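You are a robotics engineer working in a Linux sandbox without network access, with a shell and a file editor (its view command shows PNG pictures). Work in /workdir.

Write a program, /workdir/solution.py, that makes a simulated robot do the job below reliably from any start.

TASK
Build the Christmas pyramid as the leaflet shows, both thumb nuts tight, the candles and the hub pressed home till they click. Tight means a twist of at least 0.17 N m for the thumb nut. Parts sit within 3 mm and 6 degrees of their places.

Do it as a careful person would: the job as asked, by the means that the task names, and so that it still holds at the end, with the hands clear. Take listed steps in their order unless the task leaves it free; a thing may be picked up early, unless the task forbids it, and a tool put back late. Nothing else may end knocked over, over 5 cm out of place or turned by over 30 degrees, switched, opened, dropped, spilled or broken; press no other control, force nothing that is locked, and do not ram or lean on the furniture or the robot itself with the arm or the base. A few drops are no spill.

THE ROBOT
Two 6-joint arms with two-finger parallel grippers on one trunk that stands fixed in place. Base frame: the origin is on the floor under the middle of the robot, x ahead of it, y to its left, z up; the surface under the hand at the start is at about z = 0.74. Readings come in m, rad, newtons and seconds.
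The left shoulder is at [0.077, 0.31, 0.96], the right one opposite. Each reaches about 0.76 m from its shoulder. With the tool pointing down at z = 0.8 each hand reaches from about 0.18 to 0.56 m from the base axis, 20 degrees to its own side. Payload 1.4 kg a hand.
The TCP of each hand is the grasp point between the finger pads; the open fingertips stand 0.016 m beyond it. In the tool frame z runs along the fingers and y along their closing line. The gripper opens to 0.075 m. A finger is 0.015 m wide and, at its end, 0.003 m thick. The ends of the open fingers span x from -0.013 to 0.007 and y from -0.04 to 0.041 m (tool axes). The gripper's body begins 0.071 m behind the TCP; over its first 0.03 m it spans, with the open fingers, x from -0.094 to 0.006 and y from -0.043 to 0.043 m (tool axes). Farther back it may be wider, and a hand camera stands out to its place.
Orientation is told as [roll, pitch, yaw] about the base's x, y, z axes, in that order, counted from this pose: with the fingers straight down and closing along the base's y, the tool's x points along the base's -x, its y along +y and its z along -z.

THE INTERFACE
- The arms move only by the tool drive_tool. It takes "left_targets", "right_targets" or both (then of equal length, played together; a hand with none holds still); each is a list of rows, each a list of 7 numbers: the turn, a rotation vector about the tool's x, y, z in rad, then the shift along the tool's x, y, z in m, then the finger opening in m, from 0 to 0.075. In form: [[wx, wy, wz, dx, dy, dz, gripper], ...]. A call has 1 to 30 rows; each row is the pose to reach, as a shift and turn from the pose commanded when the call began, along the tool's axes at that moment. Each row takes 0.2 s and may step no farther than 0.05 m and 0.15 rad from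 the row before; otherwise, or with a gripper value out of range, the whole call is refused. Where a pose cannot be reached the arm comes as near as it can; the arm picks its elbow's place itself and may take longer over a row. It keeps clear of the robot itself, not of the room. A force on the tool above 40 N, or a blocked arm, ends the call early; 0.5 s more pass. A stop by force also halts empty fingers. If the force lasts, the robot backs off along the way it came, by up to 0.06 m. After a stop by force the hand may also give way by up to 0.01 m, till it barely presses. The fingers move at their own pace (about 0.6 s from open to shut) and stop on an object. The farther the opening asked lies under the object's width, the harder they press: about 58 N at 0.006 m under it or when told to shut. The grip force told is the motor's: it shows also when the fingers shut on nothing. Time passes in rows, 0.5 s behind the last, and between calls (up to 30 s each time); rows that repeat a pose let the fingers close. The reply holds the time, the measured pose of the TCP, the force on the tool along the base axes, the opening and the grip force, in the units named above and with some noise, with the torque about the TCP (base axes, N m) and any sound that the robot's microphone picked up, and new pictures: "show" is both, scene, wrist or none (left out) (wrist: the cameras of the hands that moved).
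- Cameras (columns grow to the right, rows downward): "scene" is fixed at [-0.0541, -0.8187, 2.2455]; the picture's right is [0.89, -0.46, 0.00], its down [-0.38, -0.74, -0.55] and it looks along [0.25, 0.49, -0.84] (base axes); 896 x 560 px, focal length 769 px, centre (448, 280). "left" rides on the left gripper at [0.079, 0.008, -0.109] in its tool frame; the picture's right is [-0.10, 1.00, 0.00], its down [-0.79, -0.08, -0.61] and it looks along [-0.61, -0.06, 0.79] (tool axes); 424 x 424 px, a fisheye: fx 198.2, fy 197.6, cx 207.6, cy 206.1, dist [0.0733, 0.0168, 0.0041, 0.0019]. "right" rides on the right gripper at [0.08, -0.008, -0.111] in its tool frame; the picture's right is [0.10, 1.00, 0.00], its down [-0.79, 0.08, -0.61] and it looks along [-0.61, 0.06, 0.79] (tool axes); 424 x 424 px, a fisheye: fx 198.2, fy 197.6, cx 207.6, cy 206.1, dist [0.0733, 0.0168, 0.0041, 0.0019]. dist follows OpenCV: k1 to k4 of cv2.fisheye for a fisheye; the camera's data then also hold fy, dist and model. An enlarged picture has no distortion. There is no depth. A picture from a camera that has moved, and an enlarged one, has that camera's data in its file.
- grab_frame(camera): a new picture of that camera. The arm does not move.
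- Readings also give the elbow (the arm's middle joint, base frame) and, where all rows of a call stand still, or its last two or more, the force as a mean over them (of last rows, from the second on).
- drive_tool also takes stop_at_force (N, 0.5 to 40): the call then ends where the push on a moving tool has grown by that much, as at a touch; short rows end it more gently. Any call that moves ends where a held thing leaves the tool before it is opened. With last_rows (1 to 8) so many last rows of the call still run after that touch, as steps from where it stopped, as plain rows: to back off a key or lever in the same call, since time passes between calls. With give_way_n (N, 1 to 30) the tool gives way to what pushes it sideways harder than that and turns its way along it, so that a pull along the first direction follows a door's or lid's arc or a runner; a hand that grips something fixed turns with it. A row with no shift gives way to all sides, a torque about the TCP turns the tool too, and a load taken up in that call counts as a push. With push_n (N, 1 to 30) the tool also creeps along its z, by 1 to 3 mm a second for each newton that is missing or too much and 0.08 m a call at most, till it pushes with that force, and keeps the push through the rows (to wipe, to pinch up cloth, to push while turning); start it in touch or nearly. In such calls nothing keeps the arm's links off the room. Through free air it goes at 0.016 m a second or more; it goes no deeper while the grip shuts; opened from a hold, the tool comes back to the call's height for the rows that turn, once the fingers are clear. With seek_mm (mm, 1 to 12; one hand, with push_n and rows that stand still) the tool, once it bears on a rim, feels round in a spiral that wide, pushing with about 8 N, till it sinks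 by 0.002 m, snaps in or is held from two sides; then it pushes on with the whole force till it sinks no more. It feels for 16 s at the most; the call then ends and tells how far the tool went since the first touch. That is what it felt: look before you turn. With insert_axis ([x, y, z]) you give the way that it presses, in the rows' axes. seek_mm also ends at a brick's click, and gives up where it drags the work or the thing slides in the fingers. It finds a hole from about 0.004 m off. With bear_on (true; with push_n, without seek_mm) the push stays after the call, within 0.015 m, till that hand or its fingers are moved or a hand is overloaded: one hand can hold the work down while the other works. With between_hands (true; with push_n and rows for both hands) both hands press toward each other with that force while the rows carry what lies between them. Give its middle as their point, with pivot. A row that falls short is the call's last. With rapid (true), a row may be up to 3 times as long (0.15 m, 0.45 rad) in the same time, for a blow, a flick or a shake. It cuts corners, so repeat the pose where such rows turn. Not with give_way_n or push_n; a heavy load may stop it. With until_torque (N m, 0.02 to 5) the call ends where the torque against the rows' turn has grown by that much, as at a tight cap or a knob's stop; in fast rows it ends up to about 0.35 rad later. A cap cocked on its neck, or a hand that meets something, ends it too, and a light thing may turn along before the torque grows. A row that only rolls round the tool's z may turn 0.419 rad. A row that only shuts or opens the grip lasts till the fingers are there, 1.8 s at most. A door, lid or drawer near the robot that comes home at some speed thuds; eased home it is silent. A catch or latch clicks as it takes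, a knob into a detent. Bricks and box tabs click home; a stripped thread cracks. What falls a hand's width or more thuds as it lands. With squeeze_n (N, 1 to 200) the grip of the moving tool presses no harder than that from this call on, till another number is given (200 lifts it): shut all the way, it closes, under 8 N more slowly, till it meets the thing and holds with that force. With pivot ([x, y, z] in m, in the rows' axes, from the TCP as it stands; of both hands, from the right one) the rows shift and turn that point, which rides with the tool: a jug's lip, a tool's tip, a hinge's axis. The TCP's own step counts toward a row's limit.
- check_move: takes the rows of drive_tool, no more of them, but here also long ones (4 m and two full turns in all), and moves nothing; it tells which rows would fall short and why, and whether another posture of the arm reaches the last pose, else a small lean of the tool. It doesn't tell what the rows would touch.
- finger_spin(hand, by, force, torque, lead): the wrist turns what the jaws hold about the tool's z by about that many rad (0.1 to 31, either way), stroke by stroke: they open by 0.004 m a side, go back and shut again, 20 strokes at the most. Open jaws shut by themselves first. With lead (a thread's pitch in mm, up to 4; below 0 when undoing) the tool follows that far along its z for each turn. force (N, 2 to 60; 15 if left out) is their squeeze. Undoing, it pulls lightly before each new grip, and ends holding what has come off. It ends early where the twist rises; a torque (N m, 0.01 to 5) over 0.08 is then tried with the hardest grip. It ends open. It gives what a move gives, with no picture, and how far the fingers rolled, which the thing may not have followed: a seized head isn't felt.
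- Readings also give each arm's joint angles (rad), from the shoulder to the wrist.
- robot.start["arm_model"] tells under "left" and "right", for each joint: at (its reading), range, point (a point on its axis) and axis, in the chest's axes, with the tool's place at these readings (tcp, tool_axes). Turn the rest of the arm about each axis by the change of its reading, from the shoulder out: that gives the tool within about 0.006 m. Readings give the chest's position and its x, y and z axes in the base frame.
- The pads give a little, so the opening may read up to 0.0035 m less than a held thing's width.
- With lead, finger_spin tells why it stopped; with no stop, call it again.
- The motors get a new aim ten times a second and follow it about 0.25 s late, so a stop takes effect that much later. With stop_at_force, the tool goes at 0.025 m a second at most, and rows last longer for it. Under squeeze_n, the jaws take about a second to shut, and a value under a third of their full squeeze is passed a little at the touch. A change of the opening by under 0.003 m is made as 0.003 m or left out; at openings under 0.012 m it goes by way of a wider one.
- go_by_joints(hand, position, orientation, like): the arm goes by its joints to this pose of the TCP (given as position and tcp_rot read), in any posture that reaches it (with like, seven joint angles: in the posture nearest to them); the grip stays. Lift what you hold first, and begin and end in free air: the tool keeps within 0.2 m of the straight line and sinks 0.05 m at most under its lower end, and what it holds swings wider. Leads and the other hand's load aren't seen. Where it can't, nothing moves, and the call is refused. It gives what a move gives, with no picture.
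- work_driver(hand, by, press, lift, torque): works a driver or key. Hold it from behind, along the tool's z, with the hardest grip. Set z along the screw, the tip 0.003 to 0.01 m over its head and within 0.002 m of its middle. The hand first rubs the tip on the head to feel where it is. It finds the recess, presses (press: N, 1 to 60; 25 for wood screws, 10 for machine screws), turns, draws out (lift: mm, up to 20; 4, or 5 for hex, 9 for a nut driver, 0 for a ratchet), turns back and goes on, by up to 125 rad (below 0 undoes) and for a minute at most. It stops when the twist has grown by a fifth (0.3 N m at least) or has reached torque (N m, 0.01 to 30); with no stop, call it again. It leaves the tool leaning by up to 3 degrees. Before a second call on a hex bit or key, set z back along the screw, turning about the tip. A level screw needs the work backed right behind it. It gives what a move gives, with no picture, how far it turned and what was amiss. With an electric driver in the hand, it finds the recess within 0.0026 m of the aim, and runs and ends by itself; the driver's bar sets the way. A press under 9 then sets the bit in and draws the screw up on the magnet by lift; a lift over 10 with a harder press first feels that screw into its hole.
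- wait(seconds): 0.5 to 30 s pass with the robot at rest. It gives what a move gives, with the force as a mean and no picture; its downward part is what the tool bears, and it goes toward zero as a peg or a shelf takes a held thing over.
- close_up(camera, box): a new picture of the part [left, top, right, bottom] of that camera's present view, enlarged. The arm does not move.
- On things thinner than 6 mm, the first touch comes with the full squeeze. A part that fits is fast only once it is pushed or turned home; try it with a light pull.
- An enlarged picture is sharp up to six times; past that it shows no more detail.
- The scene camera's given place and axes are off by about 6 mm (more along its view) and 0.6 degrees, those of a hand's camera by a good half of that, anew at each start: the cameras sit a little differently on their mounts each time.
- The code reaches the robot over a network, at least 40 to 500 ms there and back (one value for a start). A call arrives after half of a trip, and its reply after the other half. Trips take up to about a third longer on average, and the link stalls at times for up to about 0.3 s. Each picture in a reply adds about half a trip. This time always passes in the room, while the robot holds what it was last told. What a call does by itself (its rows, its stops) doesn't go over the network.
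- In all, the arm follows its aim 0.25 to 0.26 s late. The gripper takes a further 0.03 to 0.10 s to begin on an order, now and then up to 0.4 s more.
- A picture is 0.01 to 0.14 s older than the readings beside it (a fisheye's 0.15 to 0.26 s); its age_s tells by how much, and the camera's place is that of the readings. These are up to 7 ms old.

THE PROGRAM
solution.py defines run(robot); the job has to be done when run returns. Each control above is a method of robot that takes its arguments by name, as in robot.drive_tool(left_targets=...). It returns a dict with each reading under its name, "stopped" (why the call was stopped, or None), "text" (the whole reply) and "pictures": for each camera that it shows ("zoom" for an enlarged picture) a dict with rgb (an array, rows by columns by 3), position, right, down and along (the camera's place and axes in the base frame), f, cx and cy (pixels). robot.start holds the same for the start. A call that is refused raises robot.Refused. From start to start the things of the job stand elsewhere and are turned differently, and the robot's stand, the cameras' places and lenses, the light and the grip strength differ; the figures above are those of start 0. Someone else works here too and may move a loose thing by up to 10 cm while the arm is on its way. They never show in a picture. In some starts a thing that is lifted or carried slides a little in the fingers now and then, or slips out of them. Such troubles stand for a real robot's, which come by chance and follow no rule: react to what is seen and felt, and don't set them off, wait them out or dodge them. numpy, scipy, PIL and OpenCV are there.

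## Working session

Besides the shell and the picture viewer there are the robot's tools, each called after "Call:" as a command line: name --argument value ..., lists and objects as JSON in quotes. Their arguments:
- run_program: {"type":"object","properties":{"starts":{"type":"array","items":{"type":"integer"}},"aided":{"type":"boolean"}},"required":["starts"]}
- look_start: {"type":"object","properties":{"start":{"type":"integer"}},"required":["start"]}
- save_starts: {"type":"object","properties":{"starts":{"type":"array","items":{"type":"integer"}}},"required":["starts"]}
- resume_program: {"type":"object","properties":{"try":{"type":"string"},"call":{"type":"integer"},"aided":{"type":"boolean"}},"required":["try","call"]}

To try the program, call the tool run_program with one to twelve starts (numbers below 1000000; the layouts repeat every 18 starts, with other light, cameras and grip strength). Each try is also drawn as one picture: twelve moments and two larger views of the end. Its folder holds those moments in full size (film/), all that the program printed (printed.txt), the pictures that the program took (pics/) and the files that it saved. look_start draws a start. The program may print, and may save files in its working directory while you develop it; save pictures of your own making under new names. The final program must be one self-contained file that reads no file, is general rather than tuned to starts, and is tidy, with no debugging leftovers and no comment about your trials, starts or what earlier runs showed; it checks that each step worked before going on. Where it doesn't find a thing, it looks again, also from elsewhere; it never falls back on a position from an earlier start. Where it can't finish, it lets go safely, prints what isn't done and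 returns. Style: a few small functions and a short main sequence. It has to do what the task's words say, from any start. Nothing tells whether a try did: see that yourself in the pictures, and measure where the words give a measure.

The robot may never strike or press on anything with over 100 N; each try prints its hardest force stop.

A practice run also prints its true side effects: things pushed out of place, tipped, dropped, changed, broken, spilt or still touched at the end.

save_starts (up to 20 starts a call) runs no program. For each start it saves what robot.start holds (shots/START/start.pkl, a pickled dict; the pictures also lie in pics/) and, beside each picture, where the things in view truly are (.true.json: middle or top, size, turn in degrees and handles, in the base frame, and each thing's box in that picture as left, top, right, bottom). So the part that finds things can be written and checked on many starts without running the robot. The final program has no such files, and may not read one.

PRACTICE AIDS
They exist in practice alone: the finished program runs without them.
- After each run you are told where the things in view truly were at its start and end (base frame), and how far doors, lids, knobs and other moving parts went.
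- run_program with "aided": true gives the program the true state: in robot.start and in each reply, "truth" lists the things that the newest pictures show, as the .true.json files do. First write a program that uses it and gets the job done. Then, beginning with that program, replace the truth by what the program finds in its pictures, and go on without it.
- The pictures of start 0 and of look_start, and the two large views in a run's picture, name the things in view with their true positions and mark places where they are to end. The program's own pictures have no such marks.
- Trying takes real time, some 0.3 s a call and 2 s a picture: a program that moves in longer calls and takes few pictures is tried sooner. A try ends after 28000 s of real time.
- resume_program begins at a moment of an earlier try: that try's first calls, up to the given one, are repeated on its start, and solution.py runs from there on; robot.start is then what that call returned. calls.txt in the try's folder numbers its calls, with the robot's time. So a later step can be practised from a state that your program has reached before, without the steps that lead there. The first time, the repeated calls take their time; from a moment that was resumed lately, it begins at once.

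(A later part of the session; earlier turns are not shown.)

```bash
cd /workdir/dev; wc -l p*.py; cat p01_maths.py p02_shapes.py p03_parts.py
```

```text
  109 p01_maths.py
  117 p02_shapes.py
   88 p03_parts.py
  117 p04_filter.py
  194 p05_vision.py
  286 p06_arm.py
  137 p07_world.py
  292 p08_finder.py
  150 p09_plan.py
  235 p10_work.py
   57 p11_regrasp.py
   85 p12_nuts.py
  133 p13_main.py
   43 pshapes.py
 2043 total
"""Builds the Christmas pyramid with two arms and their hand cameras.

Every part has a small solid model. Its edges are matched to the pictures in one
Kalman filter, which also learns how far the soft arms are from their readings.
"""
import os
os.environ.setdefault('OPENBLAS_NUM_THREADS', '1')
from contextlib import suppress
from functools import cache, cached_property
from itertools import islice, product
import cv2
import numpy as np
from numpy import cos, degrees, pi, radians, sin
from numpy.linalg import inv, norm
from scipy.linalg import block_diag
from scipy.spatial import ConvexHull, cKDTree
from scipy.spatial.transform import Rotation

cv2.setNumThreads(1)
MM = 1e-3
X, Y, Z = np.eye(3)
TABLE = 0.74
BOARD_TOP = TABLE + 16 * MM
RANDOM = np.random.default_rng(0)


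class Trouble(Exception):
    """A step did not work."""


# ---------------------------------------------------------------- poses

def first(option):
    return option[0]


def unit(v):
    v = np.asarray(v, float)
    return v / np.maximum(norm(v, axis=-1, keepdims=True), 1e-12)


def frame(rot=None, at=(0, 0, 0)):
    pose = np.eye(4)
    if rot is not None:
        pose[:3, :3] = rot
    pose[:3, 3] = at
    return pose


def rotation(vector):
    return cv2.Rodrigues(np.array(vector, float))[0]


def rotvec(pose):
    return Rotation.from_matrix(pose[:3, :3]).as_rotvec()


def twist_of(pose):
    return np.r_[rotvec(pose), pose[:3, 3]]


def turn(vector, about=(0, 0, 0)):
    rot = rotation(vector)
    return frame(rot, about - rot @ np.asarray(about, float))


def shift(vector):
    return frame(None, vector)


def apply(pose, points):
    return np.asarray(points, float) @ pose[:3, :3].T + pose[:3, 3]


def swing(a, b):
    """The smallest rotation vector that takes direction a to direction b."""
    axis = np.cross(a, b)
    angle = np.arctan2(norm(axis), np.dot(a, b))
    return unit(axis if norm(axis) > 1e-9 else np.cross(a, (0.6, 0.8, 0.1))) * angle


def angle_between(a, b):
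    return np.arccos(np.clip(np.dot(unit(a), unit(b)), -1, 1))


def bearing(vector):
    return np.arctan2(vector[1], vector[0])


def adjoint(pose):
    """Maps a small turn and shift in a frame's own axes to a twist about the origin."""
    rot, out = pose[:3, :3], np.zeros((6, 6))
    out[:3, :3] = out[3:, 3:] = rot
    out[3:, :3] = np.cross(pose[:3, 3], rot.T).T
    return out


def blend(a, b, share):
    return frame(a[:3, :3] @ rotation(share * rotvec(inv(a) @ b)), a[:3, 3] + share * (b - a)[:3, 3])


def stride(a, b, length, angle):
    """How many steps of a given length and angle lie between two poses."""
    return max(norm((b - a)[:3, 3]) / length, norm(rotvec(inv(a) @ b)) / angle)


def spread(turns, shifts):
    """Six standard deviations, from degrees and millimetres."""
    return np.r_[radians(turns) * np.ones(3), MM * np.ones(3) * shifts]


# ---------------------------------------------------------------- shapes (sizes in mm)

# Mean and spread of each material's tone: log brightness, log red/green, log green/blue.
TONES = np.array([
    [-0.05, 0.00, 0.00, 0.30, 0.025, 0.025],   # table
    [0.05, 0.255, 0.165, 0.28, 0.025, 0.035],  # pine
    [-0.15, 0.375, 0.385, 0.32, 0.03, 0.06],   # beech
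    [-1.10, 1.35, 0.05, 0.40, 0.35, 0.25],     # red
    [-0.50, 0.39, 0.95, 0.42, 0.06, 0.33],     # gold
    [-0.45, 0.19, 0.10, 0.42, 0.06, 0.10],     # steel
    [-0.05, 0.16, -0.02, 0.30, 0.03, 0.04],    # snow
    [-0.20, 0.24, 0.11, 0.28, 0.035, 0.06],    # wax
    [-1.35, -0.60, 0.45, 0.35, 0.28, 0.17],    # fir
    [-0.70, 0.52, 0.52, 0.30, 0.07, 0.15],     # walnut
    [-1.40, 0.45, 0.35, 0.60, 0.45, 0.40],     # dark: burnt rims, holes
    [-1.60, 0.14, -0.03, 0.45, 0.12, 0.14],    # black
    [-0.15, 0.42, 0.70, 0.40, 0.10, 0.35],     # flame
    [0.00, 0.17, 0.01, 0.35, 0.035, 0.05]])    # paper
TABLETOP, PINE, BEECH, RED, GOLD, STEEL, SNOW, WAX, FIR, WALNUT, DARK, BLACK, FLAME, PAPER = range(14)
DEEPENING = np.zeros((len(TONES), 3))   # wood has a richer colour in the shade
DEEPENING[[PINE, BEECH]] = (0, 0.07, 0.15), (0, 0.18, 0.55)


def circle(radius, z=0.0, at=(0, 0), sides=40):
    a = np.arange(sides) * 2 * pi / sides
    return np.c_[at[0] + radius * cos(a), at[1] + radius * sin(a), np.full(sides, z)]


def rectangle(x0, x1, y0, y1, z=0.0):
    return np.array([[x0, y0, z], [x1, y0, z], [x1, y1, z], [x0, y1, z]], float)


class Shape:
    """A solid made of convex slices, with points along its edges and over its faces."""

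    def __init__(self, step=1.5, spacing=2.5):
        self.step, self.spacing, self.edges, self.slices, self.skin = step, spacing, [], [], []

    def edge(self, a, b, normals, material, crease=False, hole=False):
        count = int(norm(b - a) / self.step + 0.6) or 1
        if norm(b - a) > 1e-6:
            points = (a + np.outer((np.arange(count) + 0.5) / count, b - a)) * MM
            facts = [*unit(b - a), *normals[0], *normals[1], material, crease, hole]
            self.edges.append(np.c_[points, np.tile(facts, (count, 1))])

    def cover(self, ring, other, normals, material):
        along, across = (np.linspace(0, 1, int(norm(d, axis=1).max() / self.spacing) + 2)[:, None, None]
                         for d in (np.roll(ring, -1, 0) - ring, other - ring))
        a, b = (r + along * (np.roll(r, -1, 0) - r) for r in (ring, other))
        points = (a + across[..., None] * (b - a)) * MM
        normals = np.broadcast_to(normals, points.shape).reshape(-1, 3)
        self.skin.append(np.c_[points.reshape(-1, 3), normals, np.full(len(normals), material)])

    def loft(self, rings, material, side=None, creases=()):
        """Joins rings that run anticlockwise, from the bottom up."""
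        rings, side = np.array(rings, float), material if side is None else side
        after = np.roll(rings, -1, 1)
        walls = unit(np.cross(after[1:] - rings[:-1], rings[1:] - after[:-1]))
        up = unit(np.cross(rings[-1], after[-1]).sum(0))
        faces = [np.tile(-up, (len(rings[0]), 1)), *walls, np.tile(up, (len(rings[0]), 1))]
        for k, ring in enumerate(rings):
            for i, corner in enumerate(ring):
                self.edge(corner, after[k, i], (faces[k][i], faces[k + 1][i]), side, k in creases)
                if k:
                    self.edge(rings[k - 1, i], corner, (faces[k][i - 1], faces[k][i]), side)
            if k and np.dot(ring[0] - rings[k - 1, 0], up) > 1e-6:
                normals = np.vstack([faces[k], up, -up])
                corners = np.vstack(rings[k - 1:k + 1]) * MM
                self.slices.append((np.c_[normals, (corners @ normals.T).max(0)], material, side))
                self.cover(rings[k - 1], ring, faces[k], side)
        for k in (0, -1):
            self.cover(rings[k], np.tile(rings[k].mean(0), (len(rings[k]), 1)), faces[k], material)
        return self

    def lathe(self, profile, material, at=(0, 0), sides=32, creases=()):
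        return self.loft([circle(r, z, at, sides) for r, z in profile], material, creases=creases)

    def box(self, x0, x1, y0, y1, z0, z1, material, pose=np.eye(4), creases=()):
        return self.loft([apply(pose, rectangle(x0, x1, y0, y1, z)) for z in (z0, z1)], material, creases=creases)

    def hole(self, outline, normal, material):
        for a, b in zip(outline, np.roll(outline, 1, 0)):
            self.edge(a, b, (normal, unit(outline.mean(0) - (a + b) / 2)), material, hole=True)
        return self

    def done(self):
        edges, skin = np.vstack(self.edges), np.vstack(self.skin)
        self.points, self.tangents, self.one, self.other = np.split(edges[:, :12], 4, axis=1)
        self.material, self.crease, self.is_hole = edges[:, 12].astype(int), *(edges[:, 13:].T > 0)
        most = max(len(s[0]) for s in self.slices)
        self.planes = np.array([np.vstack([p[:1]] * (most - len(p)) + [p]) for p, _, _ in self.slices], 'f4')
        self.paint = np.array([s[1:] for s in self.slices])
        self.middle = (skin[:, :3].min(0) + skin[:, :3].max(0)) / 2
        self.radius = norm(skin[:, :3] - self.middle, axis=1).max()
        cells = np.round(skin[:, :6] / ([self.spacing * MM] * 3 + [1.5] * 3))
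        self.skin = skin[np.unique(cells, axis=0, return_index=True)[1]]
        self.cloud = self.skin[:, :3]
        return self

    def cast(self, origin, rays):
        """How far each unit ray goes till it meets the solid, and what it meets."""
        reach, material = np.full(len(rays), np.inf), np.zeros(len(rays), int)
        offset = self.middle - origin
        near = np.flatnonzero(offset @ offset - np.maximum(rays @ offset, 0) ** 2 < self.radius ** 2)
        if len(near):
            normals = self.planes[..., :3]
            rate = np.tensordot(rays[near].astype('f4'), normals, (1, 2)) + np.float32(1e-9)
            crossing = (self.planes[..., 3] - normals @ origin.astype('f4')) / rate
            entries = np.where(rate < 0, crossing, np.float32(-9))
            entry = entries.max(2)
            entry[(entry > np.where(rate > 0, crossing, np.float32(9)).min(2)) | (entry < 0)] = np.inf
            first, rows = entry.argmin(1), np.arange(len(near))
            on_wall = entries[rows, first].argmax(1) < normals.shape[1] - 2
            reach[near], material[near] = entry[rows, first], self.paint[first, on_wall.astype(int)]
        return reach, material


def base_shape():
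    shape = Shape().lathe([(77.65, 0), (77.7, 12.7), (75.6, 15.5)], BEECH, sides=48)
    shape.lathe([(12, 15.5), (11, 28)], GOLD).hole(circle(3.15, 28, sides=16), Z, GOLD)
    for at in (-62, 62):
        shape.lathe([(2.93, 15.5), (2.93, 122.1), (1.7, 124)], STEEL, (0, at), 24)
        shape.lathe([(8.5, 15.5), (11.05, 28.8)], GOLD, (at, 0)).hole(circle(6.15, 28.8, (at, 0), 24), Z, GOLD)
    return shape


def turntable_shape():
    shape = Shape().lathe([(1.5, 0), (2.95, 1.9), (2.95, 132.1), (1.5, 134)], STEEL, sides=24)
    for at in circle(29, sides=3):
        shape.lathe([(11.1, 21.1), (5.1, 33.4), (8.55, 33.4), (2.8, 44.3), (6, 44.3), (0.5, 56.2)], FIR, at, 16)
    return shape.lathe([(43.6, 10.5), (43.6, 15)], SNOW, sides=48, creases=(1,))


def column_shape():
    half = [(9.2, -43), (9.9, -42.2), (9.9, -30), (7.8, -25.9), (9.4, -21), (7.4, -15.4)]
    shape = Shape().lathe(half + [(8.3, 0)] + [(r, -z) for r, z in half[::-1]], RED)
    return shape.hole(circle(3.6, 43, sides=16), Z, RED).hole(circle(3.6, -43, sides=16), -Z, RED)


def candle_shape():
    return Shape(1).lathe([(5.9, 0), (5.9, 50)], WAX).lathe([(1.6, 50), (3.25, 54.4), (0.6, 64)], FLAME)


def bar_shape():
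    corners = np.array([(1, 1), (-1, 1), (-1, -1), (1, -1)]) * (69.7, 5.75)
    outline = np.vstack([circle(6.15, 0, at, 32)[np.arange(8 * k, 8 * k + 9) % 32] for k, at in enumerate(corners)])
    shape = Shape().loft([outline - 5 * Z, outline + 5 * Z], WALNUT)
    for x, face in product((-62, 0, 62), (-1, 1)):
        shape.hole(circle(3.7, 5 * face, (x, 0), 16), face * Z, WALNUT)
    return shape


def nut_shape():
    shape = Shape(1, 2).lathe([(8, 0), (8.2, 3.2), (12.3, 7.2), (12.3, 18.8), (6, 25)], GOLD, creases=(0, 4))
    return shape.hole(circle(3, sides=16), -Z, GOLD)


def hub_shape():
    shape = Shape(1).lathe([(27, 0), (27, 16.3), (26, 17.4)], RED, sides=48)
    for k in range(6):
        shape.hole(apply(turn(Z * k * pi / 3), rectangle(15.9, 22.2, -3.15, 3.15, 17.4)), Z, RED)
    shape.lathe([(6.5, 17.4), (6.7, 35), (7.8, 40.4), (1, 49.5)], GOLD)
    return shape.hole(circle(3, sides=16), -Z, RED)


def vane_shape():
    shape = Shape(1.5, 2).box(-5, 36.8, -4.4, 4.4, 0, 16, BEECH, creases=(1,))
    shape.loft([rectangle(-w, w, -w, w, z) for w, z in ((2, -11), (2.9, -10), (2.9, 0))], BEECH)
    blade = [(32.9, -7), (78.9, -20), (88.9, -14), (88.9, 14), (78.9, 20), (32.9, 7)]
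    pitch = frame(rotation(X * pi / 6), 12 * Z)
    return shape.loft([apply(pitch, np.c_[blade, [z] * 6]) for z in (-1.5, 1.5)], PINE, DARK, creases=(0, 1))


def board_shape():
    return Shape(3, 4).box(-139.9, 139.9, -104.8, 104.8, 0, 16, PINE)


def leaflet_shape():
    shape = Shape(5, 7).box(0, 2, -213, 213, 0, 298, PAPER, turn(Y * radians(28)))
    return shape.box(0, 174, -213, 213, 0, 2, PAPER)


def finger_shape(side):
    """A finger in the tool's axes, with its pad at y = 0."""
    levels = [(-63, -91, 10, 2.8, 22), (-51, -91, 9.8, 2.8, 21.5), (-44, -65, 9.3, 2.1, 19), (-34, -47, 8.7, 1.3, 15),
              (-18, -32, 7.7, 0, 9), (-2, -18, 6.9, 0, 5.2), (16, -5.5, 6, 0, 2.7)]
    return Shape(1, 4).loft([rectangle(x0, x1, *sorted((side * y0, side * y1)), z)
                             for z, x0, x1, y0, y1 in levels], BLACK)


def palm_shape(side):
    shape = Shape(9, 11).box(-98, 10, -43, 43, -89, -62, BLACK).box(-96, -76, -20, 20, -110, -89, BLACK)
    shape.lathe([(30, -200), (30, -89)], BLACK, (-44, 0), 16)
    return shape.box(-15, 76, 8 * side - 6, 8 * side + 6, -128, -116, BLACK)


def lens_shape(side):
    return Shape(9, 11).box(74, 100, 8 * side - 13, 8 * side + 13, -134, -108, BLACK)


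SHAPES = {make.__name__[:-6]: make().done() for make in (
    base_shape, turntable_shape, column_shape, candle_shape, bar_shape, nut_shape, hub_shape, vane_shape,
    board_shape, leaflet_shape)}
```

```bash
cd /workdir/dev; cat p04_filter.py p05_vision.py
```

```text
# ---------------------------------------------------------------- the filter

class Belief:
    """The joint covariance of all bodies' small errors."""

    def __init__(self):
        self.cov, self.bodies = np.zeros((0, 0)), []

    def add(self, body, doubt):
        self.cov = block_diag(self.cov, np.diag(np.square(doubt)))
        self.bodies.append(body)
        return slice(len(self.cov) - len(doubt), len(self.cov))

    def estimates(self):
        return [body.local for body in self.bodies]

    def step(self, estimates, change):
        for body, local in zip(self.bodies, estimates):
            body.local = body.stepped(local, change[body.slot])

    def absorb(self, estimates, link, information, pull):
        """Takes in a measurement of link @ errors that is given by its normal equations."""
        shared = self.cov @ link.T
        gain = shared @ inv(np.eye(len(link)) + information @ link @ shared)
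        self.step(estimates, gain @ pull)
        self.cov -= gain @ information @ shared.T
        self.cov = (self.cov + self.cov.T) / 2


class Body:
    """Something with an uncertain pose in the frame of its parent, or of the room."""

    def __init__(self, belief, local, doubt, parent=None):
        self.belief, self.local, self.parent = belief, local, parent
        self.slot = belief.add(self, doubt)

    @property
    def pose(self):
        return self.parent.pose @ self.local if self.parent else self.local

    def stepped(self, local, change):
        return local @ frame(rotation(change[:3]), change[3:])

    def twist(self):
        """How each error in the belief moves this body."""
        twist = self.parent.twist() if self.parent else np.zeros((6, len(self.belief.cov)))
        twist[:, self.slot] += adjoint(self.pose)
        return twist

    def link(self, other):
        """How each error moves this body against another one, in its own axes."""
        return adjoint(inv(self.pose)) @ (self.twist() - (other.twist() if other else 0))

    def loosen(self, doubt, about=None):
        axes = np.eye(6) if about is None else adjoint(inv(self.pose) @ about)
        self.belief.cov[self.slot, self.slot] += axes @ np.diag(np.square(doubt)) @ axes.T

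    def fade(self, share):
        self.belief.cov[self.slot] *= share
        self.belief.cov[:, self.slot] *= share

    def put(self, local, doubt, parent=None):
        self.local, self.parent = local, parent
        self.fade(0)
        self.loosen(doubt)

    def attach(self, parent):
        change = np.eye(len(self.belief.cov))
        change[self.slot] = self.link(parent)
        self.belief.cov = change @ self.belief.cov @ change.T
        self.local, self.parent = inv(parent.pose) @ self.pose if parent else self.pose, parent

    def tie(self, pose, doubt, other=None):
        """Takes in that the body is at this pose, as far as the doubt in its own axes allows."""
        weight = np.diag(doubt ** -2.0)
        self.belief.absorb(self.belief.estimates(), self.link(other), weight, weight @ twist_of(inv(self.pose) @ pose))


class Part(Body):
    def __init__(self, belief, kind, shape=None):
        super().__init__(belief, np.eye(4), np.zeros(6))
        self.kind, self.shape, self.known, self.fitted = kind, shape or SHAPES[kind], False, False
        self.slack, self.turned = kind == 'nut', 0

    @property
    def middle(self):
        return apply(self.pose, self.shape.middle)

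    @property
    def cloud(self):
        return apply(self.pose, self.shape.cloud)

    def surrounds(self, point):
        offset = apply(inv(self.pose), point) - self.shape.middle
        return (np.abs(offset) < np.ptp(self.shape.cloud, axis=0) / 2 + 4 * MM).all()

    def forget(self):
        self.put(self.pose, np.zeros(6))
        self.known = self.fitted = False

    def unsettle(self, scale=1):
        """Allows for the ways in which the part may have moved unseen."""
        if self.kind in ('base', 'board', 'leaflet') and not self.parent:
            self.loosen(scale * spread((0.1, 0.1, 5), (5, 5, 0.1)))
        elif self.fitted:
            self.loosen(spread((1, 1, 12 * scale if self.kind == 'turntable' else 1), (0.3, 0.3, 1)))
            self.parent.unsettle(scale)
        elif self.parent:
            self.loosen(scale * spread((2, 7, 2), (3, 0.7, 4)), self.parent.pose)
        else:
            self.loosen(scale * spread(5, (4, 4, 2)), shift(self.middle))

    @property
    def solid(self):
        return self.shape, self.pose


# ---------------------------------------------------------------- pictures

def tone_of(rgb):
    red, green, blue = np.moveaxis(np.log(rgb + np.float32(8)), -1, 0)
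    return np.stack([(red + green + blue) / 3, red - green, green - blue], -1)


def table_tone(rgb):
    """The tone of the green table top, against which all other tones are told."""
    tone = tone_of(cv2.blur(rgb, (5, 5)).astype('f4'))
    bright = tone[tone[..., 0] > 4.6]
    green = bright[bright[:, 1] < np.percentile(bright[:, 1], 5) + 0.045]
    return np.r_[5.14, np.median(green[:, 1:], axis=0)].astype('f4')


def likeness(tone, material):
    away, width = tone - TONES[material, :3], TONES[material, 3:] + (0, 0.02, 0.03)
    return (1 + np.square((away + away[..., :1] * DEEPENING[material]) / width).sum(-1) / 8) ** -2


class View:
    """One picture with its lens; the camera is a body whose pose the filter keeps."""

    def __init__(self, picture, camera=None, white=0):
        self.camera, self.white, self.rgb = camera, white, picture['rgb']
        self.focal = np.array([picture['f'], picture.get('fy', picture['f'])], 'f4')
        self.centre = np.array([picture['cx'], picture['cy']], 'f4') - 0.5
        self.size = np.array(self.rgb.shape[1::-1])
        self.bend = np.array(picture['dist'], 'f4') if picture.get('model') == 'fisheye' else None
        self.smooth = cv2.GaussianBlur(self.rgb.astype('f4'), (0, 0), 0.7)
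        self.free = np.pad(np.ones(self.size[::-1] - 8, bool), 4)
        if self.bend is not None:
            self.free &= norm(self.pixels() - self.centre, axis=-1) < 225

    @cached_property
    def likenesses(self):
        """How much each pixel, at half the size, looks like each material."""
        tone = tone_of(cv2.resize(self.smooth, None, fx=0.5, fy=0.5, interpolation=cv2.INTER_AREA)) - self.white
        return np.array([likeness(tone, material) for material in range(len(TONES))], 'f2')

    def pixels(self):
        return np.indices(self.size).T

    def warp(self, theta):
        return theta * (1 + np.polyval(self.bend[::-1], theta ** 2) * theta ** 2)

    def project(self, local):
        if self.bend is None:
            return self.centre + self.focal * local[..., :2] / np.maximum(local[..., 2:], 1e-3)
        off = np.hypot(local[..., :1], local[..., 1:2]) + 1e-12
        return self.centre + self.focal * local[..., :2] / off * self.warp(np.arctan2(off, local[..., 2:]))

    def rays(self, pixels):
        flat = (pixels - self.centre) / self.focal
        if self.bend is None:
            return unit(np.c_[flat, np.ones(len(flat))])
        table = np.linspace(0, 1.6, 800)
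        theta = np.interp(norm(flat, axis=1), self.warp(table), table)[:, None]
        return np.c_[unit(flat) * sin(theta), cos(theta)]

    def index(self, pixels):
        column, row = np.moveaxis(np.clip(pixels + 0.5, 0, self.size[0] - 1).astype(int), -1, 0)
        return row, column

    def holds(self, pixels):
        return self.free[self.index(pixels)]

    def colours(self, pixels):
        return cv2.remap(self.smooth, pixels.astype('f4'), None, cv2.INTER_LINEAR, borderMode=cv2.BORDER_REPLICATE)


def cast(solids, origin, rays):
    """Distance, material and number of the first solid along each ray; the table is number -1."""
    reach = np.where(rays[:, 2] < -0.02, (TABLE - origin[2]) / np.minimum(rays[:, 2], -0.02), 9.0)
    material, number = np.full(len(rays), TABLETOP), np.full(len(rays), -1)
    for k, (shape, pose) in enumerate(solids):
        found, paint = shape.cast(pose[:3, :3].T @ (origin - pose[:3, 3]), rays @ pose[:3, :3])
        nearer = found < reach
        reach[nearer], material[nearer], number[nearer] = found[nearer], paint[nearer], k
    return reach, material, number


class Outline:
    """The edge points of one solid that a view should show, with their normals in the picture."""

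    def __init__(self, view, shape, pose, solids):
        self.view, eye = view, view.camera.pose
        local = inv(eye) @ pose
        sight = unit(apply(inv(local), (0, 0, 0)) - shape.points)
        one, other = (np.einsum('ij,ij->i', normal, sight) for normal in (shape.one, shape.other))
        rim = (one * other < 0) & ~shape.is_hole
        keep = np.flatnonzero(rim | (np.where(shape.is_hole, one, np.minimum(one, other) * shape.crease) > 0.15))
        points = apply(local, shape.points[keep])
        pixels = view.project(points)
        seen = np.flatnonzero(view.holds(pixels) & (points[:, 2] > 0.02))
        gap = np.clip(np.ptp(pixels[seen], axis=0).max() / 35, 2, 8) if len(seen) else 1
        seen = seen[np.unique(np.round(pixels[seen] / gap) @ (1, 4096), return_index=True)[1]]
        keep, points, pixels = keep[seen], points[seen], pixels[seen]
        hole = shape.is_hole[keep]
        slope = np.stack([view.project(points + 1e-5 * axis) - pixels for axis in local[:3, :3].T], -1) / 1e-5
        along = np.einsum('nij,nj->ni', slope, shape.tangents[keep])
        normal = unit(along[:, ::-1] * (1, -1))
        gain = np.einsum('ni,nij->nj', normal, slope)
        outward = shape.other[keep] + shape.one[keep] * ~hole[:, None]
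        sign = np.where(np.einsum('nj,nj->n', gain, outward) < 0, -1, 1)[:, None]
        normal, gain, scale = normal * sign, gain * sign, norm(gain, axis=1)
        reach, behind, number = cast(solids, eye[:3, 3], view.rays(pixels + 1.5 * normal) @ eye[:3, :3].T)
        depth, paint = shape.cast(apply(inv(local), (0, 0, 0)), view.rays(pixels - 1.5 * normal) @ local[:3, :3])
        inside = np.where(np.isfinite(depth) & ~hole, paint, shape.material[keep])
        slack = 0.5 * MM + np.where(rim[keep], 1.5, 7) / scale
        ok = ((reach > norm(points, axis=1) - slack) | (number < 0)) & (norm(along, axis=1) > 0.25 * scale)
        self.index, self.pixels, self.normal, self.scale = keep[ok], pixels[ok], normal[ok], scale[ok]
        self.inside, self.outside = inside[ok], np.where(hole, DARK, behind)[ok]
        self.rows = np.c_[np.cross(shape.points[self.index], gain[ok]), gain[ok]]
        self.sight = apply(inv(local), (0, 0, 0)) - shape.middle

    def edges(self, reach):
        """Where edges cross each normal within reach, in pixels, and how well they suit the outline."""
        steps, side = np.arange(-reach - 2, reach + 3), self.normal[:, None, ::-1] * (1, -1)
        line = self.pixels[:, None] + steps[:, None] * self.normal[:, None]
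        rgb = sum(self.view.colours(line + k * side) for k in (-1.2, 0, 1.2)) / 3
        tone = tone_of(rgb) - self.view.white
        rise = norm(rgb[:, 2:] - rgb[:, :-2], axis=-1)
        before, here, after = rise[:, :-2], rise[:, 1:-1], rise[:, 2:]
        peak = (here >= after) & (here > before)
        place = steps[2:-2] + peak * 0.5 * (before - after) / np.minimum(before - 2 * here + after, -1e-6)
        jump = norm((tone[:, 3:-1] - tone[:, 1:-3]) * (0.45, 1, 1), axis=-1)
        inside, outside = likeness(tone[:, :-4], self.inside[:, None]), likeness(tone[:, 4:], self.outside[:, None])
        return place, peak * np.clip((jump - 0.012) / 0.1, 0, 1) * (0.08 + inside) * (0.25 + 0.75 * outside)


def best_step(rows, strength, mean, cov, blur):
    """Samples the motions that the belief allows for the one that puts most points on edges."""
    values, vectors = np.linalg.eigh(cov)
    root = vectors * np.sqrt(np.maximum(values, 0))
    moves, reach = (rows @ root).astype('f4'), strength.shape[1] // 2
    starts = (rows @ mean + reach + 0.5).astype('f4')
    centre, width, lines = np.zeros(len(mean)), np.eye(len(mean)), np.arange(len(rows)) * (2 * reach + 1)
    for sigma in np.geomspace(max(blur, 1.3), 1.3, 5):
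        near = cv2.GaussianBlur(strength.astype('f4'), (0, 1), sigma, borderType=cv2.BORDER_CONSTANT)
        merit = np.log(0.06 + near * (2.5 * sigma)).ravel() * min(1, 60 / len(rows))
        tries = centre + RANDOM.standard_normal((500, len(mean))) @ width.T
        places = np.clip(starts + tries.astype('f4') @ moves.T, 0, 2 * reach).astype(int)
        score = merit[lines + places].sum(1) - 0.5 * np.square(tries).sum(1)
        best = tries[np.argsort(-score)[:25]]
        centre = (best.mean(0) + best[0]) / 2
        width = np.linalg.cholesky(0.85 * np.cov(best.T) + 0.15 * width @ width.T + 1e-9 * np.eye(len(mean)))
    return mean + root @ best[0]


class Fit:
    """The change of the estimates that lays a part's outline on the edges in a view."""

    def __init__(self, world, part, view):
        self.belief, self.part, self.before = world.belief, part, world.belief.estimates()
        self.change, self.expected = np.zeros(len(self.belief.cov)), 0
        for stage in range(5):
            self.outline, self.share, self.count = Outline(view, part.shape, part.pose, world.solids(view)), 0.0, 0
            self.expected = self.expected or len(self.outline.rows)
            if len(self.outline.rows) < 10 or self.improve(0.4 ** stage) < 0.7 + 0.3 * stage:
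                break
        self.belief.step(self.before, 0 * self.change)

    def improve(self, trust):
        outline, rows = self.outline, self.outline.rows
        self.link = self.part.link(outline.view.camera)
        shared = self.belief.cov @ self.link.T
        cov, mean = self.link @ shared, -self.link @ self.change
        doubt = trust * np.sqrt(np.mean(np.sum(rows @ cov * rows, axis=1)))
        place, strength = outline.edges(int(np.clip(4 * doubt, 5, 70)))
        step = best_step(rows, strength, mean * (trust == 1), cov * trust ** 2, doubt / 2) if doubt > 1.2 else 0 * mean
        noise = (0.5 ** 2 + (0.08 * MM * outline.scale) ** 2) * max(1, len(rows) / 30)
        for sigma in (2.2, 1.6, 1.2, 1.0, 1.0):
            match = strength * np.exp(-0.5 * np.square((place - (rows @ step)[:, None]) / sigma))
            total = match.sum(1)
            weight, offset = total / (total + 0.03), (match * place).sum(1) / (total + 1e-9)
            self.information = rows.T * (weight / noise) @ rows
            self.pull = rows.T @ (weight / noise * offset) - self.information @ mean
            gain = np.linalg.solve(np.eye(6) + self.information @ cov, self.pull)
            step = mean + cov @ gain
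        self.change = shared @ gain
        self.belief.step(self.before, self.change)
        plain = np.where(outline.inside == outline.outside, 0.3, 1)
        self.share, self.count = np.average(total / (total + 0.06), weights=plain), len(rows)
        self.surprise = np.sqrt(max(gain @ cov @ gain, 0))  #DEV
        return np.sqrt(np.mean(np.square(rows @ step)))

    def keep(self):
        """The models' sizes are not exact, so the distance from the camera counts for less."""
        depth = np.r_[0, 0, 0, self.outline.sight * 0.13 * MM / self.part.shape.radius]
        soften = inv(np.eye(6) + self.information @ (np.diag(spread(0.08, 0.08) ** 2) + np.outer(depth, depth)))
        self.belief.absorb(self.before, self.link, soften @ self.information, soften @ self.pull)
```

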